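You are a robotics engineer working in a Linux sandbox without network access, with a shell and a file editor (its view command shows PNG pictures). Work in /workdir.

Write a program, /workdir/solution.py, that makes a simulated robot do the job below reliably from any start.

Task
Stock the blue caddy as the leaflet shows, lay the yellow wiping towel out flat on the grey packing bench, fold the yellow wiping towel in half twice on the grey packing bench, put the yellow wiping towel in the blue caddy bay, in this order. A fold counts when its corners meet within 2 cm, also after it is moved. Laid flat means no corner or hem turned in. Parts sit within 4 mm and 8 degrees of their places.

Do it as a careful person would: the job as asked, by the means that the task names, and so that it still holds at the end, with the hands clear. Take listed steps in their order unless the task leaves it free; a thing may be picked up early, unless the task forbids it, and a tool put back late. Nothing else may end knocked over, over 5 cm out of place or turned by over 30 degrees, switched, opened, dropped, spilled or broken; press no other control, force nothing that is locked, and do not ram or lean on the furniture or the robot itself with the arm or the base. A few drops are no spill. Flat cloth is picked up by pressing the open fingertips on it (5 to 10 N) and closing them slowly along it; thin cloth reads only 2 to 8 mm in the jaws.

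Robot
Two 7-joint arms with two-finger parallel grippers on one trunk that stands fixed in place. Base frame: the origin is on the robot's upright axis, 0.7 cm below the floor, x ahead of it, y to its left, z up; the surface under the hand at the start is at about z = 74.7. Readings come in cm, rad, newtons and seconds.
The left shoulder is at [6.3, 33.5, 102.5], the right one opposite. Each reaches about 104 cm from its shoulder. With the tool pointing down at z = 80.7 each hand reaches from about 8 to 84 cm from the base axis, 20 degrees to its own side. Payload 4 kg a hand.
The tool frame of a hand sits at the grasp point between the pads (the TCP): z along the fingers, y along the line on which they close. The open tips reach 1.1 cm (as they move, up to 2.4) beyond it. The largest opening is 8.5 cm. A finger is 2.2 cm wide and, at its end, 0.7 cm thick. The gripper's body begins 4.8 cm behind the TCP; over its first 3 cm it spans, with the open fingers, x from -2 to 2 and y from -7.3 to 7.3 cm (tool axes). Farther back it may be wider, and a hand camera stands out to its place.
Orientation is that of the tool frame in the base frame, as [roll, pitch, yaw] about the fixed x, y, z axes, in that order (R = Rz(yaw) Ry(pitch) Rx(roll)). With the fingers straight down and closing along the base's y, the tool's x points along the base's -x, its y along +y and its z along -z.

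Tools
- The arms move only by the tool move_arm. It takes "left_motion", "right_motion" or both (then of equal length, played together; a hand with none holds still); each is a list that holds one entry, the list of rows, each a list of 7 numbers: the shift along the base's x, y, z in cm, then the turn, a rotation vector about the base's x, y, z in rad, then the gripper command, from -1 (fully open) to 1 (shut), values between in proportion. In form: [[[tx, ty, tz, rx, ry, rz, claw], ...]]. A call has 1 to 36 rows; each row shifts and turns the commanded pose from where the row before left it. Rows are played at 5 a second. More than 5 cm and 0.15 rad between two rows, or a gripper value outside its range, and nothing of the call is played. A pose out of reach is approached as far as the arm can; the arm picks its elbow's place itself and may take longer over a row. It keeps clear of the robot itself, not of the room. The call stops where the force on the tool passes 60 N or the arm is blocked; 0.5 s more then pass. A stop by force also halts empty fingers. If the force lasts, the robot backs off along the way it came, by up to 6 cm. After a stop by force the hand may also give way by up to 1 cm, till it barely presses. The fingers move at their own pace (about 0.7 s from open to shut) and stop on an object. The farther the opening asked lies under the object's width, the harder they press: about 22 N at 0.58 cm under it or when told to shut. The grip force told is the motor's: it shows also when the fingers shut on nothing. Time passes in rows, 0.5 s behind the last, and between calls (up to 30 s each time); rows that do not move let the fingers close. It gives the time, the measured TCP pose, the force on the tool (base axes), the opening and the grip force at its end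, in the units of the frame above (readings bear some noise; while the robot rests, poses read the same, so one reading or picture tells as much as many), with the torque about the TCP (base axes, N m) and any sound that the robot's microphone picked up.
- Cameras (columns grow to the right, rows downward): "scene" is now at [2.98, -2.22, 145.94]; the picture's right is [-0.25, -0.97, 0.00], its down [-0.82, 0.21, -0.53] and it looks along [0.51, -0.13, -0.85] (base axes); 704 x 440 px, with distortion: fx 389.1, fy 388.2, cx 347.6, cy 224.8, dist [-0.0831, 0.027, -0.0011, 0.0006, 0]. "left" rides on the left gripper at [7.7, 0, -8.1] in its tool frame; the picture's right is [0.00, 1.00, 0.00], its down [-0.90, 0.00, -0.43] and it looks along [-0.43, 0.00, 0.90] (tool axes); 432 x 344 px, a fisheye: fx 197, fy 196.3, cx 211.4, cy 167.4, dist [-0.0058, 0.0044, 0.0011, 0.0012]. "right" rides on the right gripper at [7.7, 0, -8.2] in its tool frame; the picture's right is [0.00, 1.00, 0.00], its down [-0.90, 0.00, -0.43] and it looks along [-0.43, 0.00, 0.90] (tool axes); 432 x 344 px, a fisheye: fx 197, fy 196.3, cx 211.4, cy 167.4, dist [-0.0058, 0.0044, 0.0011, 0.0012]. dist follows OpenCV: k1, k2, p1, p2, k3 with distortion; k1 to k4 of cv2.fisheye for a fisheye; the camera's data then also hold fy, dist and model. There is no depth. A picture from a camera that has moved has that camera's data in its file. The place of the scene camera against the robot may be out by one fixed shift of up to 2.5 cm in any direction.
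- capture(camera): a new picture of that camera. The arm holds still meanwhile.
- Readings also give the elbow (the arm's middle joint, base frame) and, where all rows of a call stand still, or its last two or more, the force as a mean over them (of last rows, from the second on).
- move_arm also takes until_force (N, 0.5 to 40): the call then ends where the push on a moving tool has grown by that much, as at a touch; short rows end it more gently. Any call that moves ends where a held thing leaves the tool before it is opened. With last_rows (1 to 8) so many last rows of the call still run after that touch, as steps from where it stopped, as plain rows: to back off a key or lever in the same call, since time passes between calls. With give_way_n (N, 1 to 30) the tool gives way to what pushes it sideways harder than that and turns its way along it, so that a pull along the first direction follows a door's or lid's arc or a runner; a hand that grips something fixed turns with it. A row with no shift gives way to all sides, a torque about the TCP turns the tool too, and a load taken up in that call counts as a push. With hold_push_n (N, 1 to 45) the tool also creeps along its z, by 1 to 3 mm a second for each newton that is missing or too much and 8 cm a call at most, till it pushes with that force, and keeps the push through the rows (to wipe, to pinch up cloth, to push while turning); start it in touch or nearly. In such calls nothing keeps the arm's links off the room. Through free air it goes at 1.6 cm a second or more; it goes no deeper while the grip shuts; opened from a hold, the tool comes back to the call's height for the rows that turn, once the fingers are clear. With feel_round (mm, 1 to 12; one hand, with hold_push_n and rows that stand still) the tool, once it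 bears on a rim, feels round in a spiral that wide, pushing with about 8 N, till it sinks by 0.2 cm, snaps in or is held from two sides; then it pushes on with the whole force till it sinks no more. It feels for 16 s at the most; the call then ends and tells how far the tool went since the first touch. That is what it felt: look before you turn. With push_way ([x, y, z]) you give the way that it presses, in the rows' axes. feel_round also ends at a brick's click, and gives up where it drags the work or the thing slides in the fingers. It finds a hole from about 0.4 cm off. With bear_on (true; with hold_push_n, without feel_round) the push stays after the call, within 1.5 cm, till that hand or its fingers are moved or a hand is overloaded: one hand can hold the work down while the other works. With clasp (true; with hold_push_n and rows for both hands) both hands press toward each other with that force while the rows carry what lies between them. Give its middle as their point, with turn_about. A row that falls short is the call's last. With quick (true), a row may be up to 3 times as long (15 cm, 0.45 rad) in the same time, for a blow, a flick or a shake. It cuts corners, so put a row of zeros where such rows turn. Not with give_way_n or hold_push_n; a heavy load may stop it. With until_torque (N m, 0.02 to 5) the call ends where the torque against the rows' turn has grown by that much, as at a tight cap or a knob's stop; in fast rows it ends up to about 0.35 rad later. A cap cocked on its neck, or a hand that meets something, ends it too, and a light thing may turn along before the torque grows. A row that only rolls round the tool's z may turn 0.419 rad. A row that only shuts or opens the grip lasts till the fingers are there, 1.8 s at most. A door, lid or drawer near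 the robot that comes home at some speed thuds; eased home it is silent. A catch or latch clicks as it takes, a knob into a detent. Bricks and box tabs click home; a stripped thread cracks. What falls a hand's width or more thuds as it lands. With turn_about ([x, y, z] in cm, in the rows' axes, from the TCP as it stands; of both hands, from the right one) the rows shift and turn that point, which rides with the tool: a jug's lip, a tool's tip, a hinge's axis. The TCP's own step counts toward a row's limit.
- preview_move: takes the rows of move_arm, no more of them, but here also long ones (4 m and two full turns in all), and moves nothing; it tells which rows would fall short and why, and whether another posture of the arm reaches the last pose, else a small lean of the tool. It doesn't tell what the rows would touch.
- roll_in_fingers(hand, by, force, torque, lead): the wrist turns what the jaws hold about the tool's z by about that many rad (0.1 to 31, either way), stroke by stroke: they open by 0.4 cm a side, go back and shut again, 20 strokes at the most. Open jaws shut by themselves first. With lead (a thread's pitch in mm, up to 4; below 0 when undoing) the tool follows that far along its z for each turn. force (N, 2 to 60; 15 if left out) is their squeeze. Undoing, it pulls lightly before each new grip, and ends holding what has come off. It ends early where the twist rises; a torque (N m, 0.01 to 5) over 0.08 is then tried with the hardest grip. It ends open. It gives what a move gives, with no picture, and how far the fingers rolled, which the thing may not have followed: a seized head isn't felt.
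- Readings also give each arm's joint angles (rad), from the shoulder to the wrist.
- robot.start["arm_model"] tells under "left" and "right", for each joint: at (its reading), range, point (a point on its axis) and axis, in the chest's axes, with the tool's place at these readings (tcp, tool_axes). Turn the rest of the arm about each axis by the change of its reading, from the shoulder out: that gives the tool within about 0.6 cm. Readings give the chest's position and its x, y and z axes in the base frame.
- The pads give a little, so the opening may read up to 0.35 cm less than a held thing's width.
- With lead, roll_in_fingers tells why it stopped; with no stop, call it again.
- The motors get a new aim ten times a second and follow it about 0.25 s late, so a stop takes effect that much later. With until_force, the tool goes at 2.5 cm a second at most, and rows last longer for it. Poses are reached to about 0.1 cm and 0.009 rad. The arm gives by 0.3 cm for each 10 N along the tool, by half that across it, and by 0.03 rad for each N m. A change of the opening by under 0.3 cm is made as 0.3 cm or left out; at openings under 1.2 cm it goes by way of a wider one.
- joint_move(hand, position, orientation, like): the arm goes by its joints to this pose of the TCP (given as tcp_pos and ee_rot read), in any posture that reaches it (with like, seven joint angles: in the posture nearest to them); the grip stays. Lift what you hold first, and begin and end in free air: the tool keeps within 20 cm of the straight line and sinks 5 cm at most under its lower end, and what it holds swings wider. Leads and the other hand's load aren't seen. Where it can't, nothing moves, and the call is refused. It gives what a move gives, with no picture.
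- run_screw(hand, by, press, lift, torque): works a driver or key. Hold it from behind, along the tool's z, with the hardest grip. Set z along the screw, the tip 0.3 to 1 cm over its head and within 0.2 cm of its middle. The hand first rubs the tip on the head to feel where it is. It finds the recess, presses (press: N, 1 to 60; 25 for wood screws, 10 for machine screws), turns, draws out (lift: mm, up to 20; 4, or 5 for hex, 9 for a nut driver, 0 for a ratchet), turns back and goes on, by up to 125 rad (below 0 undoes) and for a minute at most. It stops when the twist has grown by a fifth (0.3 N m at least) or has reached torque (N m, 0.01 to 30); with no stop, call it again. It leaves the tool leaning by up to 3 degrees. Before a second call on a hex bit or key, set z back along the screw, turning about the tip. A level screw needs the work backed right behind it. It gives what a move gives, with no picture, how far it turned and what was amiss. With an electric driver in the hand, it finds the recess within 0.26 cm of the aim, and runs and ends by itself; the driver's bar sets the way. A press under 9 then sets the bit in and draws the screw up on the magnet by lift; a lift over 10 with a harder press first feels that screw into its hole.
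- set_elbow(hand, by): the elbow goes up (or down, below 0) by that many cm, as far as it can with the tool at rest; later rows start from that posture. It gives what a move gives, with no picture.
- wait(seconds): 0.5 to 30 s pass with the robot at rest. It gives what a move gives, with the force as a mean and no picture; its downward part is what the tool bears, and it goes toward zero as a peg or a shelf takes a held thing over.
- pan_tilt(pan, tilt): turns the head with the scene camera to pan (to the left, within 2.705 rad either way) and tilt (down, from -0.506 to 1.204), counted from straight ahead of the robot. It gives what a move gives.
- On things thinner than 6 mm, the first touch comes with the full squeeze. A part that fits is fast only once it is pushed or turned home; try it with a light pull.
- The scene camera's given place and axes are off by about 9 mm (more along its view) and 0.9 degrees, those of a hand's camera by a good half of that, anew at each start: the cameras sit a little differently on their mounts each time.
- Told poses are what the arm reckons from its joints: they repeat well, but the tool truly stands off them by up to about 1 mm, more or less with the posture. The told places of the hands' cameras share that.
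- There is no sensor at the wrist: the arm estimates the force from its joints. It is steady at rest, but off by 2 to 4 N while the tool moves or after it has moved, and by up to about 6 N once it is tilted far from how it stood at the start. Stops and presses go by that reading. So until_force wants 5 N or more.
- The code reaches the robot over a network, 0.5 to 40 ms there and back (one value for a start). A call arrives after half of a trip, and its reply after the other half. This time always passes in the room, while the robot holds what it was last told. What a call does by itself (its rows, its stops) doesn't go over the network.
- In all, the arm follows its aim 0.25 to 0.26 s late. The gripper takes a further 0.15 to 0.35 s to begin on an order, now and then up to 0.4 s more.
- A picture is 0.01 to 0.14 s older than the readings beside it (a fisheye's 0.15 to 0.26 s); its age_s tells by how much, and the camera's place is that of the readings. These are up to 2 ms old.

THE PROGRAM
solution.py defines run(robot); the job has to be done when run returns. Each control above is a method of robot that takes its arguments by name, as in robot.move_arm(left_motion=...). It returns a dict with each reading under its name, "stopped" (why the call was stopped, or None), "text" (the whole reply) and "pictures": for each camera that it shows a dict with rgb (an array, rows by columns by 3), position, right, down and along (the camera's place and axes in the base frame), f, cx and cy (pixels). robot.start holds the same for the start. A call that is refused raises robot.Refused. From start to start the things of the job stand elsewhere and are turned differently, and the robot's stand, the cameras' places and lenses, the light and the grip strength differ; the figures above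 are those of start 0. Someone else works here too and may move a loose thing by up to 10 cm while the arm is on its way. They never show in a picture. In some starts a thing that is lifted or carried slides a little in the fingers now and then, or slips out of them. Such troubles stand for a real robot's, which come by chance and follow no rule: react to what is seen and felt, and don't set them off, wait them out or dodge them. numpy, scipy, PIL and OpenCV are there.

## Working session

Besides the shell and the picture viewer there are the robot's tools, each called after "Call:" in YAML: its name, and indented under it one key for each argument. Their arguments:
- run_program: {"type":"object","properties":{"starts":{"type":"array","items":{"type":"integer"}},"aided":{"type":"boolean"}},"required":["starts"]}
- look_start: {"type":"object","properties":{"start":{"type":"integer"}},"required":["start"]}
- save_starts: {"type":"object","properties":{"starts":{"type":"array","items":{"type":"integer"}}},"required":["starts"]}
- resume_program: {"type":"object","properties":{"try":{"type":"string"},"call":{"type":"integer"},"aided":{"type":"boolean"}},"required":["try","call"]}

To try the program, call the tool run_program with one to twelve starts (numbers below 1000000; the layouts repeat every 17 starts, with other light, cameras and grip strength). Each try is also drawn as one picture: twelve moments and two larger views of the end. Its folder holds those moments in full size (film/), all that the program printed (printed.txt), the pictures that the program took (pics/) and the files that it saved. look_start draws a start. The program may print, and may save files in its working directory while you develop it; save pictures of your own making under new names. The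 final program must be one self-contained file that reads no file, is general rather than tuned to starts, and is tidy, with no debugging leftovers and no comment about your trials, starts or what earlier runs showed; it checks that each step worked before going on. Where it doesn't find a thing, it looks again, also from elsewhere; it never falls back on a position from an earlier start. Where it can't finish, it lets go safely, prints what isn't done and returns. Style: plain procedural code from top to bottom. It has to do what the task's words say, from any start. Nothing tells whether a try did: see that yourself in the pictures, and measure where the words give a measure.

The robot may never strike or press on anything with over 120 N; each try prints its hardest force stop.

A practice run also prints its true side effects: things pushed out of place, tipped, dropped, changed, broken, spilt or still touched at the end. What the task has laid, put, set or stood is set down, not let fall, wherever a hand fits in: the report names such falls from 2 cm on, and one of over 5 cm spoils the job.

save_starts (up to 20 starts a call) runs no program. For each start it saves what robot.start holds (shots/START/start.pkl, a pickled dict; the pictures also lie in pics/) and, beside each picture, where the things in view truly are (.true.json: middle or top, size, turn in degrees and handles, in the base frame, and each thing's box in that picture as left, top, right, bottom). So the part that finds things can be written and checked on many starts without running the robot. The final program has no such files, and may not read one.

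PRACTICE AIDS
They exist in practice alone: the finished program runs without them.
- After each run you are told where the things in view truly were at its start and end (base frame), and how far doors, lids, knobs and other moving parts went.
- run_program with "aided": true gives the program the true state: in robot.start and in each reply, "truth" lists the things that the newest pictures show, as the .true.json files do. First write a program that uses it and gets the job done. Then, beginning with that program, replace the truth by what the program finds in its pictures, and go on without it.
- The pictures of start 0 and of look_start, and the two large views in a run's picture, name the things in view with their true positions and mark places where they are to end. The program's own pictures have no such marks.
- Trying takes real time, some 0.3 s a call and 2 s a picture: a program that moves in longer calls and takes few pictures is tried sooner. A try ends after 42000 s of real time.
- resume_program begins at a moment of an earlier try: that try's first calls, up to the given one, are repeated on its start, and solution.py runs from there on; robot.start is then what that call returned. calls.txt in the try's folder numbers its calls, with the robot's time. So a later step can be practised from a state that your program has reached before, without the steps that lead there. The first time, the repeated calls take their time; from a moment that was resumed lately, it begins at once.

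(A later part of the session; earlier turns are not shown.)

```bash
cd /workdir && cat src/p8b_lay.py src/p8c_fold.py src/p9_run.py dev/traces.py dev/d8.py dev/d9.py dev/harness.py mk.sh
```

```text
# ----------------------------------------------------- laying the towel out

def square_tracks(starts, side, drag):
    """Tracks that lift the towel by a left and a right corner and lay it out with these near (side -1) or far (1)."""
    tracks, across = {}, unit((starts[0][0] - starts[1][0]) * [1, 1, 0])
    twist = wrapped(np.pi / 2 - heading(across))
    for hand, (point, axes), sign in zip(HANDS, starts, (1, -1)):
        corner = TOWEL / 2 * vec(side, sign, 0)
        end, end_axes = by_corner(S["site"] + corner, -corner, side * sign)
        offset = 0.97 * (end - S["site"])[1] * across
        tracks[hand] = [(point, axes), (point + 14 * UP, axes)]
        tracks[hand] += [(S["site"] + yawed(share * twist) @ offset + height * TOWEL * UP,
                          turn(share * turn_of(end_axes @ axes.T)) @ axes) for share, height in ((0.1, 0.9), (0.55, 1.05))]
        tracks[hand] += laying(end, end_axes, 90 + 90 * side, TOWEL - 2, drag)
    return tracks


def straight_run(outline, first, way):
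    """How far an outline goes on straight from one of its points, forward (1) or backward (-1)."""
    points = np.roll(outline, -first, 0)[::way][round(1.5 / CELL):round(TOWEL / CELL)]
    off = np.cross(unit(points[round(4 / CELL)] - points[0]), points - points[0])[:, 2]
    return 1.5 + CELL * np.argmax(np.r_[np.abs(off) > 0.3 + 0.08 * length(points - points[0]), True])


def trail(tips):
    """Hang the towel from a tip by the right hand and trail it over the bench; returns the hand's track from there."""
    anchor, options = vec(S["front"] + 5, S["site"][1] - 22, 0), []
    onward = [(anchor + [18, 2, 31], facing(80))] + laying(anchor, facing(80), 0, 26, 4, 2.0)
    finish = square_tracks([(anchor + [20, 15, 0], facing(225)), onward[-1]], 1, 2)["right"]
    for (_, place, inward), yaw, hem in itertools.product(tips[:3], (45, 135, 225), (-1, 1)):
        point, axes = by_corner(place, inward, hem)
        options.append({"right": [(point, axes), (point + 12 * UP, axes), (S["site"] + [10, 3, 36], facing(yaw))]
                        + laying(anchor + [0, 4, 0], facing(yaw), 43, 40, 1, 8.0) + onward + finish})
    tracks = pinch(options, AT_CORNER)
    carry(tracks, 1, 4, step=3.0, rest=4)
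    carry(tracks, 4, 8)
    return tracks["right"][7:14]


def unfurl(right):
    """Open the towel that the right hand has trailed, going on along that hand's track.

    Trailed by a corner, the towel shows the opposite one.  Held by the first and by the hem beside
    the opposite one, it hangs in two unequal halves; laid down so, a neighbour of the first corner
    sticks out alone.  By these two it is laid out.
    """
    outline, options = see_towel(S["site"] + [8, 3, 0]) * [1, 1, 0], []
    tail = np.argmax(length(outline - right[0][0]))
    for run, way in sorted(((straight_run(outline, tail, way), way) for way in (1, -1)), reverse=True):
        steps = np.rint((np.clip(run - 3.5, 5, 9) * way + vec(-2, 0, 2)) / CELL).astype(int)
        before, hem, after = outline[(tail + steps) % len(outline)]
        axes = yawed(heading(after - before))
        line = hem + 1.4 * axes[:, 1] - right[0][0]
        span, turned = vec(0, length(line) - 1.5, 0), yawed(np.pi / 2 - heading(line)) @ axes
        options.append({"left": [(right[0][0] + line, axes)] + [(p + span, turned) for p, _ in right[1:]]})
    tracks = {"right": right, **pinch(options, AT_HEM)}
    carry(tracks, 1, 3, rest=4)
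    carry(tracks, 3)
    release(["left"])

    tips, options = [tip for tip in corners_of(see_towel()) if 20 < length(tip[1] - right[-1][0]) < TOWEL + 2], []
    for (_, place, inward), hem, drag in itertools.product(tips, (1, -1), (6, 2)):
        if place[0] > right[-1][0][0] + 12:
            options.append(square_tracks([by_corner(place, inward, hem), right[-1]], 1, drag))
    lay_square(options)


def lay_square(options):
    """Lift the towel by two neighbouring corners and lay it out, dragging it so that nothing stays tucked under."""
    tracks = pinch(options, AT_CORNER)
    carry(tracks, 1, 5, rest=4)
    carry(tracks, 5)
    release(HANDS, AT_CORNER[0] + 0.6, smooth=True)


def neighbours(tips):
    """Pairs of tips (anticlockwise) that look like the ends of one hem, the best first."""
    pairs = []
    for first, second in itertools.permutations(tips, 2):
        hem = second[1] - first[1]
        askew = np.degrees(np.abs(wrapped(vec(heading(first[2]), heading(second[2]) - np.pi / 2) - heading(hem) - np.pi / 4)))
        if TOWEL - 11 < length(hem) < TOWEL + 1.5 and askew.max() < 35 and max(first[0], second[0]) < 25:
            pairs.append((first[0] + second[0] + 0.5 * askew.sum() + 2 * abs(length(hem) - TOWEL), first, second))
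    return [pair[1:] for pair in sorted(pairs, key=lambda pair: pair[0])]


def spread(pairs):
    """Lay the towel out anew by one of some pairs of corners, keeping the same face up."""
    options = []
    for pair, (side, drags) in itertools.product(pairs[:3], ((1, (6, 2)), (-1, (12, 4)))):
        starts = [by_corner(*corner[1:], side * sign) for corner, sign in zip(pair[::-side], (1, -1))]
        if unit(starts[0][0] - starts[1][0])[1] > -0.3:
            options += [square_tracks(starts, side, drag) for drag in drags]
    lay_square(options)


def turn_over(outline, first):
    """Pick the towel up wherever a hand can, beginning at a share of its outline, and lay it down afresh."""
    options = []
    for share, hand in itertools.product(first + 0.382 * np.arange(12), HANDS):
        before, edge, after = outline[(int(share * len(outline)) + np.array([-10, 0, 10])) % len(outline)] * [1, 1, 0]
        axes = yawed(heading(after - before))
        options.append({hand: [(edge + 2 * axes[:, 1] + height * UP, axes) for height in (0, 28)]
                        + [(S["site"] + 33 * UP, axes)] + laying(S["site"] - [13, 0, 0], axes, 10, 28, 0, 3.0)})
    tracks = pinch(options, AT_HEM)
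    carry(tracks, 1)
    release(list(tracks))


def is_flat(outline):
    """Whether an outline is that of the whole towel, with no corner or hem turned in."""
    corners = four_corners(outline)
    sides = length(corners - np.roll(corners, 1, 0))
    missing = length(outline[:, None, :2] - corners[:, :2]).min(0)
    return area(outline) > 0.94 * TOWEL ** 2 and np.abs(sides - TOWEL).max() < 1.6 and missing.max() < 1.0


def lay_out():
    """Work on the towel till it lies flat; returns its outline then."""
    spreads = 0
    for count in range(14):
        park("right")
        outline = see_towel()
        if is_flat(outline):
            return outline
        tips = corners_of(outline)
        try:
            with contextlib.suppress(NoWay):
                if spreads < (4 if area(outline) > 0.8 * TOWEL ** 2 else 1):
                    spreads += 1
                    spread(neighbours(tips))
                    continue
            spreads = 0
            try:
                right = trail(tips)
            except NoWay:
                turn_over(outline, 0.3 * count)
            else:
                unfurl(right)
        except Trouble as trouble:
            print(f"towel: {trouble}; looking again")
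            put_down_towel()
    raise Trouble("the towel does not come to lie flat")


# -------------------------------------------------------- folding the towel

def crease_tracks(ends, end, end_yaw, side, tip):
    """Tracks that lift the towel by the left and right end of a crease and lay it down doubled.

    It then trails along (side 1) or against (side -1) end_yaw.  Pinching a little askew
    sets the upper half forward by half of what it gains as the inner one in the next fold.
    """
    start, yaw = np.mean(ends, 0), np.degrees(heading(ends[0] - ends[1])) - 90
    yaw, drop, tracks = end_yaw + (yaw - end_yaw + 180) % 360 - 180, 14.0, {}
    for hand, sign in zip(HANDS, (1, -1)):
        offset = vec(0, sign * (length(ends[0] - ends[1]) / 2 - 1.6), 0)
        lay = laying(end + facing(end_yaw) @ offset, facing(end_yaw), end_yaw + 90 - 90 * side, drop, 5, 1.4)
        tracks[hand] = [(start + facing(turned) @ offset + height * UP, facing(turned + askew)) for turned, askew, height
                        in ((yaw, S["skew"], 0), (yaw, 0, drop + 5), ((yaw + end_yaw) / 2, 0, drop + 6))]
        tracks[hand] += [(lay[0][0] + 2 * UP, lay[0][1])]
        tracks[hand] += [(point, axes @ turn([0, -side * tip * share, 0]))
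                         for (point, axes), share in zip(lay, (0, 0, 0.3, 0.9, 1))]
    return tracks


def fold_first(outline):
    """Fold the flat towel so that it lies lengthwise before the robot, open to the left."""
    corners, options = four_corners(outline), []
    middles = (corners + np.roll(corners, 1, 0)) / 2
    for k, side, tip in itertools.product(range(4), (1, -1), {S["tip"], 0}):
        ends = middles[[k, k - 2]]
        ahead = np.cross(unit(ends[0] - ends[1]), UP)
        if abs(wrapped(side * np.pi / 2 - heading(ahead))) < 2.4 and ahead[0] > -0.7:
            options.append((abs(wrapped(side * np.pi / 2 - heading(ahead))) - 0.1 * side - tip,
                            crease_tracks(ends + S["b1"] * side * ahead, S["site"] - [0, 7, 0], 90 * side, side, tip)))
    tracks = pinch([tracks for _, tracks in sorted(options, key=lambda option: option[0])], AT_MIDDLE)
    carry(tracks, 1, 5, step=1.6, rest=5)
    carry(tracks, 5, step=1.3)
    release(HANDS)


def fold_second(outline):
    """Lay the near end of the doubled towel on its far end."""
    near_left, near_right, far_right, far_left = named_corners(outline)
    axes, tracks = yawed(heading(far_left + far_right - near_left - near_right)), {}
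    for hand, near, far, inset in (("left", near_left, far_left, -2.3), ("right", near_right, far_right, 2.3)):
        start, end = near + axes @ vec(S["f"], inset, 0), far + axes @ vec(S["over"] - S["f"], inset + S["side"], 0)
        tracks[hand] = [(start + share * (end - start) + height * UP, axes)
                        for share, height in ((0, 0), (0.12, 5), (0.45, 9.5), (0.75, 7), (1, 2.5), (1.4, 2.5))]
    carry(pinch([tracks], AT_END), 1, -1, step=1.3)
    wipe({hand: track[:-1] for hand, track in tracks.items()},
         [(0, 2.5, 2), (-1, 2.6, 4)] + [(ahead, height, 6) for ahead, height in
                                        ((-3.5, 3), (1, S["wz"] + 0.2), (4, S["wz"]), (7, S["wz"]), (7, 4.5), (S["pat"], 4.5), (S["pat"], 1.2), (S["pat"], 1.2))])


def stow(outline):
    """Draw the folded towel by its last crease over the caddy's rim; hung up, its layers would shift.

    It follows the hand like a trailer, turning about a place near its other end.
    """
    corners = four_corners(outline)
    k = np.argmin((corners + np.roll(corners, 1, 0))[:, 0])
    axes, trailer = yawed(heading(corners[k] - corners[k - 1]) + np.pi / 2), 12.0
    point = (corners[k] + corners[k - 1]) / 2 + S["deep"] * axes[:, 0]
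    pivot, lined_up = point + trailer * axes[:, 0], on_caddy([BAY_MIDDLE, -CADDY_HALF[1] - 21, 0])
    first, last = heading(axes[:, 0]), S["caddy"][2] - np.pi / 2
    towing = heading(pivot - lined_up + 3 * axes[:, 0])
    track = [(point, axes)]
    for about, yaws in ((pivot, (first, towing)), (lined_up, np.linspace(towing, last, 5))):
        track += [(about - trailer * yawed(yaw)[:, 0] + 2.2 * UP, yawed(yaw)) for yaw in yaws]
    track += [(on_caddy([BAY_MIDDLE, y, z]), yawed(last) @ turn([0, S["stip"] * tip, 0]))
              for y, z, tip in ((-16, 6.5, 0.6), (-11, 7, 0.7), (-5, 6.5, 0.8), (1, 4.5, 1), (9.5 - S["deep"], 2.6, 1))]
    track += [(on_caddy([BAY_MIDDLE, 8.8 - S["deep"], 2.6]), yawed(last))]
    carry(pinch([{"left": track}], AT_END), 1, step=1.4)
    release(["left"], 3.4)


# ------------------------------------------------------------------ the job

def begin(robot):
    S.clear()
    S.update(robot=robot, reading=robot.start, origin=vec(0, 0, NOMINAL_BENCH_HEIGHT), axes=np.eye(3),
             mount={camera: np.zeros(6) for camera in HANDS + ("scene",)}, jaws={hand: WIDEST for hand in HANDS},
             caddy=np.zeros(3), stand=None, parts={}, stocked=[], hold=None, clouds={},
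             wall=999.0, front=-999.0, back=999.0, heaps=[], laundry=np.zeros((0, 3)), pinched={},
             arms={hand: {key: np.array(value, float) for key, value in robot.start["arm_model"][hand].items()}
                   for hand in HANDS})


for _n,_a in (('search_part',1),('measure_frame',0),('aim_head',0),('pick_up',1),('insert',1),('is_seated',1),('transfer',1)): _trace(_n,_a)
for _n in ('stock_part','survey'): _trace(_n,1,True)
_rc=refit_caddy
def refit_caddy(v):
    r=_rc(v); log(' = caddy',r,S['caddy']); return r
_mb=measure_bench
def measure_bench(v): _mb(v); log('BENCH',S['wall'],S['front'],S['back'],S['stand'])
_fp=fit_part
def fit_part(*a,**k): _D['fit']=r=_fp(*a,**k); return r
_ch=check_hold
def check_hold(name):
    hold=S['hold']; r=_ch(name); p,R=pose('left'); t=true_part(name); f=_D['fit']
    log('HOLD',name[:5],r,'dfoot',f[0]-p-R@hold[0],'dax',(f[1]-R@hold[1])[:2],'s',f[2],*(['T',t[0]-p-R@(hold[0]+hold[1]*part_height(name)/2),t[1]] if t else []),'w',opening('left'),'pic',_D['pic']-1); return r
_is=is_seated
def is_seated(name):
    _D['fit']=None; r=_is(name); t=true_part(name); f=_D['fit']
    if f: log('SEAT',name[:5],r,f[0]-seat(name),f[1][:2],f[2],*(['T',t[0]-seat(name)-UP*part_height(name)/2,t[1]] if t else []))
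    return r
def mark(): pass
def tw(tag=''):
    t={t['name']:t for t in _D.get('last_truth') or []}.get('yellow wiping towel')
    if t:
        c=to_bench(t['own_corners']); d=length((c[:,None]-c)[...,:2]); g=d.max() if d.max()<20 else min(max(d[0,1],d[2,3]),max(d[0,3],d[1,2]))
        log('TW',tag,_D['pic'],' '.join('(%.1f %.1f %.1f)'%tuple(q) for q in c),'open',t['lies_open'],'top %.1f'%(t['top_z']-S['origin'][2]),'GAP %.1f'%g if g<8 and tag=='see' else '')
_carry=carry
def carry(*a,**k):
    _carry(*a,**k)
    if _D.get('film',True): look('scene'); tw('carry')
_st=see_towel
def see_towel(*a,**k): r=_st(*a,**k); tw('see'); log('QUAD',area(r),' '.join('(%.1f %.1f)'%tuple(q[:2]) for q in four_corners(r))); return r
for _n in ('mark','trail','spread','turn_over','fold_first','fold_second','stow'): _trace(_n,0,True)
_trace('plan_pinch',0)
_pinch=pinch
def pinch(*a,**k):
    try: return _pinch(*a,**k)
    finally:
        if _D.get('film',True):
            for h in S['pinched']: look(h)
            tw('pinch')
def tc():
    look('scene'); tw('tc'); return np.array([to_bench(q)*[1,1,0] for q in _D['truth']['yellow wiping towel']['own_corners']])
def prep(robot):
    begin(robot); find_caddy(); park("right"); measure_frame(); park("left"); aim_head()
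    S.update(wall=32.6,front=-20.4,back=39.2,stand=vec(-.5,21.2,0),stocked=list(HOLES),parts={n:(seat(n),UP) for n in HOLES})
    choose_site(); log('SITE',S['site'],S['heaps'])
_co=corners_of
def corners_of(o): r=_co(o); log('TIPS',' '.join('%.0f(%.0f %.0f %.0f°)'%(a,*p[:2],np.degrees(heading(w))) for a,p,w in r)); return r
_sw=sweep
def sweep(hands,push,width,*a):
    _sw(hands,push,width,*a)
    if not width: log('RES pinch',*[x for h in hands for x in (h[0],opening(h))])
def res(tag,yaw=0):
    c=to_bench(_D['truth']['yellow wiping towel']['own_corners'])
    if tag=='f1':
        i=np.argsort(c[:,0]); n,f=i[:2],i[2:]
        hems=[(a,b) for a in f for b in n if (a-b)%2]
        if len(hems)!=2: log('RES f1 ??',c); _D['order']=[0,1,2,3]; return
        lo,up=sorted(hems,key=lambda h:c[h[0],2]+c[h[1],2]); _D['order']=[lo[0],up[0],up[1],lo[1]]; c=c[_D['order']]
        log('RES f1 far (%.1f %.1f) near (%.1f %.1f)'%(*(c[1]-c[0])[:2],*(c[2]-c[3])[:2]))
    else:
        c=c[_D['order']]@facing(yaw); log('RES',tag,*[a+'('+' '.join('%.1f'%v for v in (c[1:,k]-c[0,k] if k<2 else c[:,2]))+')' for k,a in enumerate('xyz')],'GAP %.1f'%length((c[:,None]-c)[...,:2]).max())
def close(o,deg,ks):
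    c=named_corners(o,deg); set_jaws(['left'],WIDEST); log('CLOSE',*[corner_view(c[k],unit(c[k]-c[k-1])+unit(c[k]-c[k-3]))['n'] for k in ks]); rise('left')
def iron(o,deg,us):
    nl,nr,fr,fl=named_corners(o,deg); a=unit(fl-nl); b=np.cross(a,UP)
    for u in us:
        p=nl+a*u+b*S['v'] if u>0 else fl+a*u+b*(S['v']+2.5)/2
        try: smooth_out(p,fl+b*2)
        except NoWay: log('RES noiron'); continue
        look('scene'); res('ir',deg)
def f1(o): fold_first(o); park('right'); o=see_towel(height=.6); res('f1'); close(o,0,(3,0)); return o
def f2(o):
    fold_second(o); park('right'); o=see_towel(S['site']+vec(8,0,0),height=1.4); res('f2')
    if S['i2']: iron(o,0,[-11.5])
    close(o,0,[3]); return o
def f3(o): stow(o); o=see_towel(vec(-5,0,0),1.9); res('st',-90); iron(o,-90,[2.2,-11.5]); close(o,-90,[3]); return see_towel(vec(-5,0,0),1.9)
DEF=dict(b1=.2,tip=.6,skew=10,f=6,over=.7,side=0,wz=2.35,pat=5,deep=3.4,stip=.85,v=5,i2=1,push=4)
def pop():
    import fcntl
    with open('/workdir/dev/queue.txt','r+') as f:
        fcntl.flock(f,fcntl.LOCK_EX); L=f.read().strip().split('\n'); f.seek(0); f.truncate(); f.write('\n'.join(L[1:]))
    log('RES',L[0]); return L[0]
def lay4(tag):
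    look('scene'); c=to_bench(_D['truth']['yellow wiping towel']['own_corners'])
    if 'order' not in _D:
        i=np.argsort(c[:,0]); n,f=[j[np.argsort(c[j,2])] for j in (i[:2],i[2:])]; _D['order']=[n[1],n[0],f[0],f[1]]
    c=c[_D['order']]; log('RES  ',tag,_D['pic'],*[a+'('+' '.join('%.1f'%v for v in (c[1:,k]-c[0,k] if k<2 else c[:,2]))+')' for k,a in enumerate('xyz')],*[opening(h) for h in S['pinched']])
def dev_run(robot):
    _D['limit']=750; _D['film']=False; _D['real']=6300; qs=eval(pop())
    prep(robot)
    for q in qs:
        S.update(DEF); S.update(q)
        try:
            o=f3(f2(f1(lay_out())))
            if q is not qs[-1]: turn_over(o,(np.argmin(length(o-named_corners(o,-90)[3]))-15)/len(o))
        except Trouble as e: log('RES trouble',str(e)); put_down_towel()
def f2carry(outline):
    near_left, near_right, far_right, far_left = named_corners(outline)
    axes, tracks = yawed(heading(far_left + far_right - near_left - near_right)), {}
    for hand, near, far, inset in (("left", near_left, far_left, -2.3), ("right", near_right, far_right, 2.3)):
        start, end = near + axes @ vec(S["f"], inset, 0), far + axes @ vec(S["over"] - S["f"], inset + S["side"], 0)
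        tracks[hand] = [(start + share * (end - start) + height * UP, axes) for share, height in ((0, 0), (0.12, 5), (0.45, 9.5), (0.75, 7), (1, S['ez']), (1.4, 2.5))]
    carry(pinch([tracks], AT_END), 1, -1, step=1.3)
    return {hand: track[:-1] for hand, track in tracks.items()}
def snap(tag,hands=HANDS):
    n=[look(h)['n'] for h in hands]; look('scene'); c=to_bench(_D['truth']['yellow wiping towel']['own_corners'])[_D['order'][0]]; res('%s%s L1(%.1f %.1f)'%(tag,n,*c[:2]))
def wipe_steps(tracks,stroke):
    for ahead,height,width,*pic in stroke:
        paths={}
        for hand,track in tracks.items():
            (end,axes),grip=track[-1],S['pinched'][hand]
            p, R = tip_pose(hand, (end + (ahead + width / 2) * axes[:, 0]) * [1, 1, 0] + height * UP, axes @ grip)
            p += width / 2 * (R @ grip[0] - axes[:, 0]) + (tip_reach(0) - tip_reach(width)) * R[:, 2]+0.75 * abs(R[2, 1]) * UP
            paths[hand]=[(p,R,width)]
        with contextlib.suppress(Slip): glide(paths,step=1.0,rest=1)
        if pic: snap('a%.1f'%ahead)
def dev_run(robot):
    _D['film']=False; ck,q=eval(pop()); resume(robot,*ck); S.update(DEF); S.update(over=-.3,ez=2.5,v=4,push=5); S.update(q)
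    look('scene'); res('f1'); tr=f2carry(S['towel']); snap('laid')
    wipe_steps(tr,S['stroke']); S['pinched'].clear(); glide({hand: withdrawal(hand, *pose(hand)) for hand in tr})
    park('right'); o=see_towel(S['site']+vec(8,0,0),height=1.4); res('f2')
    if S.get('irons'): iron(o,0,S['irons'])

# ===== development harness (not part of the final program) =====
import pickle as _pk, time as _time, os as _os, copy as _copy, traceback as _tb, builtins as _bi, json as _json
np.set_printoptions(precision=2,suppress=True,linewidth=200)
_D={'n':0,'pic':0,'truth':{}}
_NAMES={'hydrometer':'bulb hydrometer','water bottle':'top-up water bottle','grease tub':'terminal grease tub','soda bottle':'soda wash bottle','minus adapter':'minus post adapter','plus adapter':'plus post adapter','fuse tube':'spare fuse tube','brush':'terminal brush'}
def _fmt(a):
    if isinstance(a,(float,np.floating)): return f'{a:.2f}'
    if isinstance(a,(tuple,list)): return '('+' '.join(_fmt(b) for b in a)+')'
    if isinstance(a,dict): return 'view%s'%a.get('n') if 'rgb' in a else '{'+' '.join(f'{k}:{_fmt(v)}' for k,v in a.items())+'}'
    if isinstance(a,np.ndarray) and a.shape==(3,3): return 'R(%.0f,%.0f,%.0f)'%(np.degrees(heading(a[:,1]))-90,np.degrees(np.arctan2(a[2,0]*-1,-a[2,2])),np.degrees(np.arcsin(a[2,1].clip(-1,1))))
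    if isinstance(a,np.ndarray) and a.size>16: return 'arr%s'%(a.shape,)
    if callable(a): return a.__name__
    return ' '.join(str(a).split())
def log(*a):
    if 'f' not in _D: _D['f']=open('log.txt','w')
    _bi.print(*[_fmt(x) for x in a],file=_D['f'],flush=True)
def print(*a): log('PRINT',*a); _bi.print(*a)
def _state(): return _copy.deepcopy({k:v for k,v in S.items() if k not in('robot','clouds')})
def true_part(name):
    t=_D['truth'].get(_NAMES[name])
    return None if t is None else (to_bench(t['centre']),t['tilt'],t['yaw'])
class _Robot:
    def __init__(s,r): s.r=r; s.start=r.start; s.Refused=r.Refused
    def __getattr__(s,name):
        def f(**k):
            _D['n']+=1
            if _D['n']>_D.get('limit',700) or _time.time()-_D.setdefault('t0',_time.time())>_D.get('real',3600): raise RuntimeError('dev limit')
            try: r=getattr(s.r,name)(**k)
            except s.Refused as e: log('!! REFUSED',_D['n'],name,str(e)); raise
            if name=='capture':
                _D['truth'].update({t['name']:t for t in r.get('truth') or []}); _D['last_truth']=r.get('truth'); return r
            hands=[h for h in HANDS if h+'_motion' in k or k.get('hand')==h]
            old=S['reading']; S['reading']=r
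            log('   #%d'%_D['n'],name[:5],'t%.0f'%r['time_s'],*[x for h in hands for x in (h[0],*pose(h),'F',np.round(r[h+'_wrist_force']).astype(int),'w',opening(h),'q3',joint_angles(h)[2],'ey',to_bench(r[h+'_elbow'])[1])],{a:b for a,b in k.items() if a.startswith(('until','hold','feel','give'))} or '')
            S['reading']=old
            x=[l for l in r['text'].split('\n') if not l.startswith(('time_s','left_','right_','chest','head pan','taken','left joints allow','right joints allow','stops so far')) and 'as was asked' not in l]
            if x: log('!! NOTE',_D['n'],' | '.join(x))
            return r
        return f
_make_view=make_view
def make_view(camera,picture):
    _D['pic']+=1; v=_make_view(camera,picture); v['n']=_D['pic']
    p=dict(picture); p['rgb']=cv2.imencode('.png',p['rgb'])[1]
    _pk.dump((camera,p,_state(),_D.get('last_truth')),open('v%03d.pkl'%_D['pic'],'wb')); log('   #%d pic'%_D['n'],_D['pic'],camera)
    return v
def _trace(name,args=9,mark=False):
    if name not in globals(): return
    g=globals()[name]
    def f(*a,**k):
        t=_time.process_time()
        if mark:
            log('>>',name,*a[:args],'at call',_D['n']); _pk.dump(_state(),open('ck%d.pkl'%_D['n'],'wb'))
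        try: r=g(*a,**k)
        except Trouble as e: log('!! TROUBLE in',name,str(e)); raise
        log(' =',name,*a[:args],'->',r,'[%.1fs]'%(_time.process_time()-t)); return r
    f.__name__=name; globals()[name]=f
exec(open('/workdir/dev/traces.py').read())
_run=globals().get('dev_run') or run
def run(robot):
    try: _run(_Robot(robot))
    except Exception as e: log('!! CRASH',_tb.format_exc()[-900:]); _bi.print('CRASH',repr(e)[:100])
def resume(robot,folder,call):
    S.clear(); S.update(_pk.load(open(f'/workdir/runs/{folder}/ck{call}.pkl','rb')),robot=robot,clouds={}); _D['n']=call
    if 'left_tcp_pos' in robot.start: S['reading']=robot.start
#!/bin/bash
# ./mk.sh [dev script]  : dev build with harness;  ./mk.sh final : the final program
cd /workdir
if [ "$1" = final ]; then cat src/p*.py > solution.py; else python3 - "$1" <<'P'
import glob,sys
s=''.join(open(f).read() for f in sorted(glob.glob('src/p*.py')))+(open(sys.argv[1]).read() if sys.argv[1] else '')
s+=open('dev/harness.py').read().replace("exec(open('/workdir/dev/traces.py').read())",open('dev/traces.py').read())
open('solution.py','w').write(s)
P
fi
python3 -c "import ast;ast.parse(open('/workdir/solution.py').read())"
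```

```bash
cd /workdir && cat src/p5_items.py src/p6_stock.py
```

```text
# ------------------------------------------------------- finding the parts

FOUND, GONE = 0.2, 0.07


def part_shape(name):
    """Heights and radii of a part's rims, its faces' outward normals and their colours."""
    z, r = np.array([(0, 0)] + [row[:2] for row in PROFILES[name]], float).T
    return z, r, unit(np.stack([np.diff(z), -np.diff(r)], -1)), [row[2] for row in PROFILES[name]]


def part_height(name):
    return PROFILES[name][-1][0]


def seen_from(view, foot, axis):
    """The camera's distance from and height along a part's axis, and axes that face it."""
    sight = camera_pose(view)[0].astype(foot.dtype) - foot
    height = np.sum(sight * axis, -1, keepdims=True)
    toward = unit(sight - height * axis)
    return np.sum(sight * toward, -1, keepdims=True), height, np.stack([toward, np.cross(axis, toward), axis], -2)


def on_part(name, foot, sight, z, r, cos, sin):
    """Points on a part's surface, and whether the part itself leaves them in sight."""
    away, height, axes = sight
    x, y = np.broadcast_arrays(r * cos + 0 * away, r * sin)
    seen = np.ones(x.shape, bool)
    for rim_z, rim_r, _ in PROFILES[name][:-1]:
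        t = (rim_z - z) / (height - z + 1e-5)
        seen &= (t < 0.002) | (t > 1) | ((x + t * (away - x)) ** 2 + (y - t * y) ** 2 > (rim_r - 0.02) ** 2)
    local = np.stack([x, y, z + 0 * x], -1).astype(foot.dtype)
    return foot[..., None, :] + local @ axes, seen


def part_edges(name, foot, axis, view, fine=True):
    """The outline and creases of a part (or of many poses of it) in a picture."""
    z, r, normal, colour = part_shape(name)
    sight = away, height, axes = seen_from(view, foot, axis)
    rims, sides = [], []
    for k in range(1, len(z) - 1):
        crease = colour[k] != colour[k - 1] or normal[k] @ normal[k - 1] < 0.8
        count = (16 if r[k] < 1.6 else 24) if fine else 8
        rims += [(z[k], r[k], (i + 0.5) * 2 * np.pi / count, *normal[k - 1], *normal[k], crease) for i in range(count)]
        count = int(np.ceil((z[k + 1] - z[k]) / (0.5 if fine else 2.0)))
        rise = (np.arange(count) + 0.5) / max(count, 1)
        sides += [(z[k] + t * (z[k + 1] - z[k]), r[k] + t * (r[k + 1] - r[k]), normal[k, 1] / normal[k, 0], sign)
                  for t in rise for sign in (-1, 1)]
    rim_z, rim_r, angle, out1, up1, out2, up2, crease = np.array(rims, foot.dtype).T
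    side_z, side_r, slope, sign = np.array(sides, foot.dtype).T
    lower = out1 * (away * np.cos(angle) - rim_r) + up1 * (height - rim_z) > 0
    upper = out2 * (away * np.cos(angle) - rim_r) + up2 * (height - rim_z) > 0
    graze = np.clip((side_r - slope * (height - side_z)) / (away + 1e-5), -1, 1)
    cos = np.concatenate([np.cos(angle) + 0 * away, graze], -1)
    sin = np.concatenate([np.sin(angle) + 0 * away, sign * np.sqrt(1 - graze ** 2)], -1)
    points, seen = on_part(name, foot, sight, np.r_[rim_z, side_z], np.r_[rim_r, side_r], cos, sin)
    seen &= np.concatenate([(lower ^ upper) | (lower & (crease > 0)), np.abs(graze) < 0.97], -1)
    round_, taper = np.r_[0 * angle + 1, 0 * slope], np.r_[0 * angle, -slope]
    tangents = np.stack([taper * cos - round_ * sin, taper * sin + round_ * cos, 1 - round_ + 0 * cos], -1) @ axes
    return (*project_edges(view, points, tangents), seen, points)


def part_patches(name, foot, axis, view):
    """Pixels on a part's faces, the colour due at each, and which can be seen."""
    z, r, normal, colour = part_shape(name)
    sight = away, height, _ = seen_from(view, foot, axis)
    rows = [(z[k] + t * (z[k + 1] - z[k]), r[k] + t * (r[k + 1] - r[k]), angle, *normal[k], k)
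            for k in range(len(colour)) if np.hypot(z[k + 1] - z[k], r[k + 1] - r[k]) > 0.5
            for t, angle in ((0.3, -0.7), (0.3, 0.7), (0.7, -0.6), (0.7, 0.6))]
    z, r, angle, out, up, face = np.array(rows, foot.dtype).T
    points, seen = on_part(name, foot, sight, z, r, np.cos(angle), np.sin(angle))
    seen &= out * (away * np.cos(angle) - r) + up * (height - z) > 0.2 * np.hypot(away, height - z)
    return project(view, points), [colour[int(k)] for k in face], seen, points


def pose_scores(name, feet, axes, views, fine=False):
    """For many poses of a part, how well its edges and colours show (each up to 1), and on how many patches."""
    feet, axes = feet.astype(np.float32), axes.astype(np.float32)
    sums = np.zeros((4, len(feet)))
    for view, start in itertools.product(views, range(0, len(feet), 3000)):
        some = slice(start, start + 3000)
        pixels, normals, seen, points = part_edges(name, feet[some], axes[some], view, fine)
        seen &= in_sight(view, pixels)
        if fine:
            seen &= unhidden(view, points.reshape(-1, 3), name).reshape(seen.shape)
        sums[:2, some] += (edge_strength(view, pixels, normals) * seen).sum(1), seen.sum(1)
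        pixels, colours, seen, points = part_patches(name, feet[some], axes[some], view)
        seen &= in_sight(view, pixels)
        if fine:
            seen &= unhidden(view, points.reshape(-1, 3), name).reshape(seen.shape)
        for colour in sorted(set(colours)):
            which = np.array(colours) == colour
            sums[2, some] += (sample(colour_map(view, colour), pixels[:, which]) * seen[:, which]).sum(1)
        sums[3, some] += seen.sum(1)
    return sums[0] / (sums[1] + 12), sums[2] / (sums[3] + 3), sums[3]


def fit_part(name, foot, axis, views, reaches=(4, 2.5, 1.5), shift=0.5, tilt=0.03):
    """Refine a part's pose.  Returns foot, axis, a score and the doubt about its place."""
    half = part_height(name) / 2
    middle, across = foot + half * axis, np.linalg.svd(axis[None])[2][1:]
    free = {id(view): unhidden(view, part_edges(name, foot, axis, view)[3], name) for view in views}

    def moved(x):
        new_axis = unit(axis + x[3:] @ across)
        return middle + x[:3] - half * new_axis, new_axis

    def edges(x, view):
        pixels, normals, seen, _ = part_edges(name, *moved(x), view)
        return pixels, normals, seen & free[id(view)]

    x, error, matched = fit_edges(views, edges, np.r_[shift * np.ones(3), tilt, tilt], reaches)
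    foot, axis = moved(x)
    edge, colour, _ = pose_scores(name, foot[None], axis[None], views, fine=True)
    return foot, axis, float(np.sqrt(max(edge[0], 0) * matched) * colour[0]), float(length(error[:2]))


def over_insert(points):
    local = own_axes(points, S["caddy"])
    return np.all(np.abs(local[..., :2]) < CADDY_HALF, -1) & (local[..., 0] > INSERT_FRONT)


def standing_poses(name, low, high):
    cell = 0.3 if name == "brush" else 0.35
    feet = grid(np.arange(low[0], high[0], cell), np.arange(low[1], high[1], cell), [0.2]).reshape(-1, 3)
    raised = [feet]
    if S["stand"] is not None:
        raised.append(feet[np.all(np.abs(own_axes(feet, S["stand"])[:, :2]) < STAND_HALF, 1)] + UP * (STAND_TOP - 0.2))
    feet = np.vstack(raised + [feet[over_insert(feet)] + UP * (INSERT_TOP - 0.2)])
    return feet, np.tile(UP, (len(feet), 1))


def fallen_poses(name, low, high):
    height, radius = part_height(name), part_shape(name)[1].max()
    spots = grid(np.arange(low[0], high[0], 0.7), np.arange(low[1], high[1], 0.7), [0]).reshape(-1, 3)
    feet, axes = [], []
    for (pitch, lift), yaw in itertools.product(((0.03, 0.2), (0.03, 2.3), (0.35, 0.2), (-0.3, 0.2)), range(0, 360, 15)):
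        axis = yawed(np.radians(yaw)) @ vec(np.cos(pitch), 0, np.sin(pitch))
        feet.append(spots + UP * (radius + lift + abs(axis[2]) * height / 2) - axis * height / 2)
        axes.append(np.tile(axis, (len(spots), 1)))
    return np.vstack(feet).astype(np.float32), np.vstack(axes).astype(np.float32)


def likely_poses(name, feet, axes, views):
    """The poses whose axis runs through space that has the part's colours."""
    z, _, _, colours = part_shape(name)
    low, high = feet.min(0) - [15, 15, 0], feet.max(0) + 15
    low[2], high[2] = 0, 19
    space = grid(*[np.arange(a, b + 0.8, 0.8) for a, b in zip(low, high)])
    votes = np.zeros(len(feet), np.float32)
    for colour in sorted(set(colours) - {"white", "steel"}):
        agreed, count = colour_at(views, space, colour)
        agreed *= count / (count + 0.5)
        for k in np.flatnonzero((np.array(colours) == colour) & (np.diff(z) > 1)):
            for along in (0.75 * z[k] + 0.25 * z[k + 1], 0.25 * z[k] + 0.75 * z[k + 1]):
                cells = np.clip(np.rint((feet + along * axes - low) / 0.8).astype(int), 0, np.array(agreed.shape) - 1)
                votes += agreed[tuple(cells.T)]
    return np.flatnonzero(votes >= 0.6 * votes.max())


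def search_part(name, views, low, high, poses=standing_poses):
    """The best fit of a part between two corners of the bench, as fit_part gives it."""
    feet, axes = poses(name, low, high)
    keep = likely_poses(name, feet, axes, views)
    keep = keep[loose_distance(feet[keep] + axes[keep] * (part_height(name) - 0.8), name) > 0.3]
    feet, axes = feet[keep], axes[keep]
    # From above, an empty hole looks much like the grey brush.
    trust = np.where(over_insert(feet) & (name == "brush"), 0.5, 1.0)
    score = np.prod(pose_scores(name, feet, axes, views)[:2], 0) * trust
    best = None, None, 0.0, np.inf
    for _ in range(4 if len(score) else 0):
        k = score.argmax()
        tilt = 0.03 if poses is standing_poses else 0.15
        foot, axis, merit, doubt = fit_part(name, feet[k].astype(float), axes[k].astype(float), views, tilt=tilt)
        best = max(best, (foot, axis, merit * trust[k], doubt), key=lambda fit: fit[2])
        score[length(feet - feet[k]) < 1.2] = -1
        if best[2] > 0.6:
            break
    return best


def refind(name, views):
    """Fit a part anew within a centimetre of where it was last seen."""
    foot, axis = S["parts"][name]
    steps = np.arange(-1.05, 1.1, 0.15)
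    feet = foot + grid(steps, steps, [0]).reshape(-1, 3)
    edge, colour, _ = pose_scores(name, feet, np.tile(axis, (len(feet), 1)), views)
    doubts = (vec(0.2, 0.2, 0.1), 0.01) if axis[2] > 0.995 else (0.2, 0.06)
    return fit_part(name, feet[np.argmax(edge * (colour + 0.2))], axis, views, (3, 2, 1.5), *doubts)


def is_gone(name, views):
    """Whether the views show the place of a part well, but not the part."""
    foot, axis = S["parts"][name]
    return pose_scores(name, foot[None], axis[None], views, fine=True)[2][0] >= 6 and refind(name, views)[2] < GONE


def place_parts(views, names, right, may_lie):
    """Note where the views show the named parts; those in may_lie are also sought lying."""
    low, high = (S["front"] - 1, right), (S["back"] + 2, S["wall"])
    for name in names:
        best = search_part(name, views, low, high)
        if name in may_lie or best[2] < 1.4 * FOUND:
            best = max(best, search_part(name, views, low, high, fallen_poses), key=lambda fit: fit[2])
        if best[2] > FOUND:
            S["parts"][name] = best[0], (UP if best[1][2] > 0.995 else best[1])


def survey(may_lie=()):
    """Look over the supplies and find the parts that are not yet stocked."""
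    rise("left")
    S["parts"] = {name: S["parts"][name] for name in S["stocked"]}
    views = tour([(16, 4, 24, 100, 10), (-6, 4, 24, 90, 10), (-12, 8, 23, 135, 0)])
    refit_caddy(views)
    if S["stand"] is None:
        measure_bench(views)
    side, near, far = min(S["wall"] - 13, S["stand"][1]), S["front"] + 5, S["back"] - 14
    views += tour([(near, side - 1, 21, 100, -5), (near, side, 21, 180, 0), ((2 * near + far) / 3, side, 21, 180, 0),
                   ((near + 2 * far) / 3, side, 21, 180, -10), (far, side, 21, 180, -25),
                   (far, side - 4, 21, 150, -25), (8, side - 1, 21, 100, -5)])
    place_parts(views, [name for name in HOLES if name not in S["parts"]], -18, may_lie)
    measure_bench(views)
    missing = [name for name in HOLES if name not in S["parts"]]
    if missing:
        views += tour([(far, 0, 21, 180, -25), (far, -25, 21, 180, -30), (-5, -22, 21, 180, 0), (-8, -2, 21, 180, 0)])
        place_parts(views, missing, -45, missing)


# ------------------------------------------------------- stocking the caddy

# For each part: the height above its foot that the fingertips keep clear of, and its width above that.
GRIPS = {
    "hydrometer": (10.6, 3.6), "water bottle": (8.0, 4.8), "grease tub": (3.6, 4.4), "soda bottle": (6.0, 3.9),
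    "minus adapter": (3.2, 1.7), "plus adapter": (3.2, 1.7), "fuse tube": (4.2, 2.6), "brush": (5.6, 2.7),
}


def tipped(axis):
    """The shortest turn from upright to an axis."""
    return turn(unit(np.cross(UP, axis)) * np.arccos(np.clip(axis[2], -1, 1)))


def make_hold(name, lean, aside=0.0):
    """A way of holding a part: its foot and axis in tool axes."""
    lowest, width = GRIPS[name]
    R = tool_down(0, lean)
    middle_of_pads = vec(aside, 0, lowest + PAD * (abs(R[0, 2]) + abs(R[2, 2])))
    return vec(0, 0, tip_reach(width) - PAD) - middle_of_pads @ R, UP @ R


def holding_pose(hold, place, yaw, lift=0.0):
    """The tool pose at which a held part is at, or above, a place (foot, axis)."""
    R = tipped(place[1]) @ tool_down(yaw, np.degrees(np.arctan2(-hold[1][0], -hold[1][2])))
    return place[0] - R @ hold[0] + lift * UP, R


def yaw_options(name, hold, place, gap):
    """Yaws at which the hand, opened by gap, has room round a part, each with a merit up to 1."""
    level = np.degrees(heading(place[1])) % 180
    yaws = np.arange(45, 316, 15) if place[1][2] > 0.95 else (level, level + 180)
    cloud = hand_cloud(GRIPS[name][1] + gap)
    wanted = np.clip(1.0 - 0.15 * cloud[:, 2], 0.7, 2.0)
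    poses = [holding_pose(hold, place, yaw) for yaw in yaws]
    room = room_distance(np.array([p + cloud @ R.T for p, R in poses]), name)
    return [(min(merit, 1.0), yaw) for merit, yaw in zip((room / wanted).min(1), yaws) if merit > 0.3]


def carry_path(name, hold, start, start_yaw, end, end_yaw):
    """Tool poses that take a held part from above one place to above another, no higher than needed."""
    z, r = part_shape(name)[:2]
    core = hold[0] + np.linspace(r.max() / 2, z[-1], 6)[:, None] * hold[1]
    cloud = np.vstack([core, hand_cloud(GRIPS[name][1])])
    girth = np.r_[r.max() * np.ones(len(core)), np.zeros(len(cloud) - len(core))]
    for height, turn_on_the_way in itertools.product((5.5, 8.0, 11.0, 14.0, 17.5), (True, False)):
        first, last = [(vec(*foot[:2], height), axis) for foot, axis in (start, end)]
        halfway = ((first[0] + last[0]) / 2 if turn_on_the_way else last[0]), unit(start[1] + end[1] + 0.01 * UP)
        poses = [holding_pose(hold, first, start_yaw), holding_pose(hold, halfway, (start_yaw + end_yaw) / 2),
                 holding_pose(hold, last, end_yaw)]
        if not turn_on_the_way:
            poses.insert(1, holding_pose(hold, (last[0], start[1]), start_yaw))
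        way = [poses[0]] + [step for a, b in zip(poses, poses[1:]) for step in between(a, b, 1.5)]
        room = (room_distance(np.array([p + cloud @ R.T for p, R in way]), name) - girth).min(1)
        by_wall = np.min(S["wall"] - (poses[0][0] + cloud @ poses[0][1].T)[:, 1] - girth)
        if room.min() > min(1.2, by_wall - 0.1):
            return poses
    return None


def plan_transfer(name, end):
    """How to take a part to a place: hold, yaws at both ends and all tool poses; or None."""
    start, choices = S["parts"][name], []
    upright = start[1][2] > 0.95
    for lean, aside in itertools.product(range(-48, 73, 8), (0.0,) if upright else (0.0, 0.4, -0.4, 0.8, -0.8)):
        hold = make_hold(name, lean, aside)
        if part_distance(hand_cloud(GRIPS[name][1] + 1.6), name, *hold).min() > 0.3:
            for (a, first), (b, last) in itertools.product(yaw_options(name, hold, start, 1.6),
                                                           yaw_options(name, hold, end, 1.0)):
                merit = min(a, b) + 0.4 * (a + b) - 0.004 * abs(lean - 8) - 0.3 * abs(aside)
                choices.append((merit - 0.001 * abs(first - last) - 0.0005 * abs(first - 150), lean, aside, first, last))
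    reachable = {}
    for _, lean, aside, first, last in sorted(choices, reverse=True):
        hold = make_hold(name, lean, aside)
        ends = {(lean, first, 0): holding_pose(hold, start, first), (lean, last, 1): holding_pose(hold, end, last)}
        for key, (p, R) in ends.items():
            if key not in reachable:
                reachable[key] = 3 * (best_posture("left", [(above(p), R), (p, R)])[1] > 1)
        if min(reachable[key] for key in ends) > 0:
            grip, release = ends.values()
            carry = carry_path(name, hold, start, first, end, last)
            poses = [(above(grip[0]), grip[1]), grip] + (carry or []) + [release, (above(release[0]), release[1])]
            if carry and best_posture("left", poses)[1] > 0.5:
                return hold, first, last, poses
            for key in ends:
                reachable[key] -= 1
    return None


def above(p):
    return vec(p[0], p[1], CLEAR_HEIGHT)


def settle(p, R):
    """Go to a pose that is near, exactly."""
    for _ in range(3):
        glide({"left": [(p, R)]}, step=1.5, rest=1)
        if length(pose("left")[0] - p) < 0.06:
            break


def check_hold(name):
    """Look whether the held part has slid in the fingers and the caddy has moved; returns whether either has."""
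    views, caddy_was = [look("left"), look("scene")], S["caddy"]
    (p, R), (foot, axis) = pose("left"), S["hold"]
    foot, axis, grip_height = p + R @ foot, R @ axis, GRIPS[name][0] + PAD
    slides = grid(np.arange(-0.8, 0.9, 0.2), np.arange(-2.0, 1.1, 0.2), np.arange(-0.36, 0.37, 0.04)).reshape(-1, 3)
    across = np.cross(R[:, 1], axis)
    axes = np.cos(slides[:, 2:]) * axis + np.sin(slides[:, 2:]) * across
    feet = foot + slides[:, :1] * across + (slides[:, 1:2] + grip_height) * axis - grip_height * axes
    edge, colour, _ = pose_scores(name, feet, axes, views)
    best = np.argmax(edge * (colour + 1) / (1 + 0.15 * length(slides * [2, 1, 6])))
    new_foot, new_axis, _, _ = fit_part(name, feet[best], axes[best], views, (3, 2, 1.5), 0.2, 0.02)
    slid = length((new_foot - foot) * [1, 1, 0.5]) > 0.25
    if slid:
        foot, axis = new_foot, new_axis
        S["hold"] = (foot - p) @ R * [1, 0, 1], unit(axis @ R * [1, 0, 1])
    S["parts"][name] = foot, axis
    refit_caddy(views[:1]) or refit_caddy(views)
    del S["parts"][name]
    return slid or length(S["caddy"] - caddy_was) > 0.5


def pick_up(name, hold, yaw, poses):
    """Grip a part after two fresh looks at it, and note how it lies in the fingers."""
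    width = GRIPS[name][1]
    travel("left", poses)
    views = [look("left")]
    gone = [other for other, (foot, _) in S["parts"].items()
            if length(foot - S["parts"][name][0]) < 16 and is_gone(other, views)]
    if gone:
        raise Trouble(f"the {gone[0]} is not where it was")
    clear = part_height(name) - GRIPS[name][0] + 1.0 if S["parts"][name][1][2] > 0.95 else 5.0
    glide({"left": [holding_pose(hold, S["parts"][name], yaw, clear)]}, step=3.0, rest=1)
    views.append(look("left"))
    foot, axis, score, _ = refind(name, views)
    if score < FOUND / 2 or is_gone(name, views[1:]) or length(foot - S["parts"][name][0]) > 1.0:
        raise Trouble(f"the {name} is not where it was")
    S["parts"][name] = place = foot, (UP if axis[2] > 0.999 else axis)
    glide({"left": [(*holding_pose(hold, place, yaw, clear), width + 1.6)]}, rest=2)
    if glide({"left": [holding_pose(hold, place, yaw)]}, step=0.5, until_force=9):
        raise Trouble(f"the fingers met something on their way round the {name}")
    settle(*holding_pose(hold, place, yaw))
    set_jaws(["left"], width + 0.5, 0.0)
    if abs(opening("left") - width) > 0.6:
        raise Trouble(f"the fingers did not get the {name}")
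    p, R = pose("left")
    S["hold"] = (place[0] - p) @ R * [1, 0, 1], unit(place[1] @ R * [1, 0, 1])
    del S["parts"][name]
    shift_hand("left", 2 * UP, step=0.7)


def insert(name, yaw):
    """Lower the held part into its hole, feeling for the hole if the part lands on its rim."""
    hover = INSERT_TOP - CADDY_FLOOR + 0.7
    offsets = [radius * yawed(np.radians(yaw) + 2 * np.pi * k / count)[:, 0]
               for radius, count in ((0.0, 1), (0.18, 6), (0.36, 10)) for k in range(count)]
    tries = 0
    for count in range(24):
        place = seat(name) + offsets[tries % len(offsets)], UP
        settle(*holding_pose(S["hold"], place, yaw, hover))
        p, R = holding_pose(S["hold"], place, yaw)
        glide({"left": [(p - 0.8 * UP, R)]}, step=0.25, until_force=6)
        if pose("left")[0][2] < p[2] + 0.9:
            return
        shift_hand("left", UP * max(p[2] + hover - pose("left")[0][2], 0.7))
        tries = 0 if count % 3 == 0 and check_hold(name) else tries + 1
    raise Trouble(f"the {name} does not go into its hole")


def let_go(width):
    """Open the left hand just enough, take it up and open it fully."""
    S["hold"] = None
    set_jaws(["left"], width)
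    shift_hand("left", 3 * UP, step=1.0)
    rise("left")
    set_jaws(["left"], WIDEST)


def set_down(name, place, yaw):
    glide({"left": [holding_pose(S["hold"], place, yaw, 2.5)]}, step=2.0)
    glide({"left": [holding_pose(S["hold"], place, yaw, -1.0)]}, step=0.25, until_force=6)
    S["parts"][name] = place
    let_go(GRIPS[name][1] + 1.0)


def free_spots(name):
    """Places in the caddy's bay and on the bench behind it that have room for a part, the best first."""
    spots = on_caddy([(x, y, CADDY_FLOOR) for x in (-6, -9) for y in (0, -4, 4)] + [(27, 0, 0), (27, -8, 0)])
    room = room_distance(spots + 4 * UP, name)
    return [spot for spot, free in zip(spots, room) if free > 6]


def transfer(name):
    """Take a part to its hole or, if the hand cannot, to where it can be gripped better."""
    ends = [(seat(name), UP)] + [(spot, UP) for spot in free_spots(name)[:1]]
    if S["parts"][name][1][2] < 0.95:
        axis, radius = yawed(S["caddy"][2]) @ vec(0, -1, 0), part_shape(name)[1].max()
        ends += [(spot + radius * UP - part_height(name) / 2 * axis, axis) for spot in free_spots(name)[:1]]
    for end in ends:
        plan = plan_transfer(name, end)
        if plan:
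            break
    else:
        raise Trouble(f"there is no room to grip the {name}")
    hold, first, last, poses = plan
    pick_up(name, hold, first, poses)
    glide({"left": poses[2:-2]}, step=3.0, rest=1)
    if poses[-3][0][2] > poses[-2][0][2] + 6:
        check_hold(name)
        end = (seat(name), UP) if end is ends[0] else end
        glide({"left": [holding_pose(S["hold"], end, last, lift) for lift in (poses[-3][0][2] - poses[-2][0][2], 5)]},
              step=2.0, rest=1)
    check_hold(name)
    if over_insert(end[0]):
        insert(name, last)
        S["parts"][name] = seat(name), UP
        let_go(GRIPS[name][1] + 1.0)
    else:
        set_down(name, end, last)


def is_seated(name):
    """Whether a fresh look shows a part at the bottom of its hole."""
    if length(S["parts"][name][0] - seat(name)) > 1.0:
        return False
    views = [look("left"), look("scene")]
    refit_caddy(views)
    foot, axis, score, _ = fit_part(name, seat(name), UP, views, shift=vec(0.1, 0.1, 0.5), tilt=0.02)
    return score > GONE and abs(foot[2] - CADDY_FLOOR) < 0.6 and axis[2] > 0.99


def free_left_hand(name):
    """After trouble: stand whatever is still held in a free place, and take the hand up."""
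    if S["hold"] is None or opening("left") < 0.8:
        let_go(min(opening("left") + 1.0, WIDEST))
        return
    yaw = np.degrees(heading(pose("left")[1][:, 1])) - 90
    try:
        place = (free_spots(name) or [on_caddy([-6, 0, CADDY_FLOOR])])[0], UP
        over = holding_pose(S["hold"], place, yaw, TALLEST + 1)
        rise("left", over[0][2])
        glide({"left": [over]}, step=3.0)
        check_hold(name)
        set_down(name, place, yaw)
    except Trouble:
        shift_hand("left", -UP * pose("left")[0][2], step=0.4, until_force=6)
        let_go(opening("left") + 1.0)


def stock_part(name):
    """Bring a part into its hole, with fresh tries after any trouble; returns whether it is there."""
    for _ in range(7):
        try:
            if name not in S["parts"]:
                raise Trouble(f"the {name} is not to be seen")
            if not is_seated(name):
                transfer(name)
                if not is_seated(name):
                    continue
            S["stocked"].append(name)
            return True
        except Trouble as trouble:
            print(f"{name}: {trouble}; looking again")
            free_left_hand(name)
            survey([name])
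    return False
```

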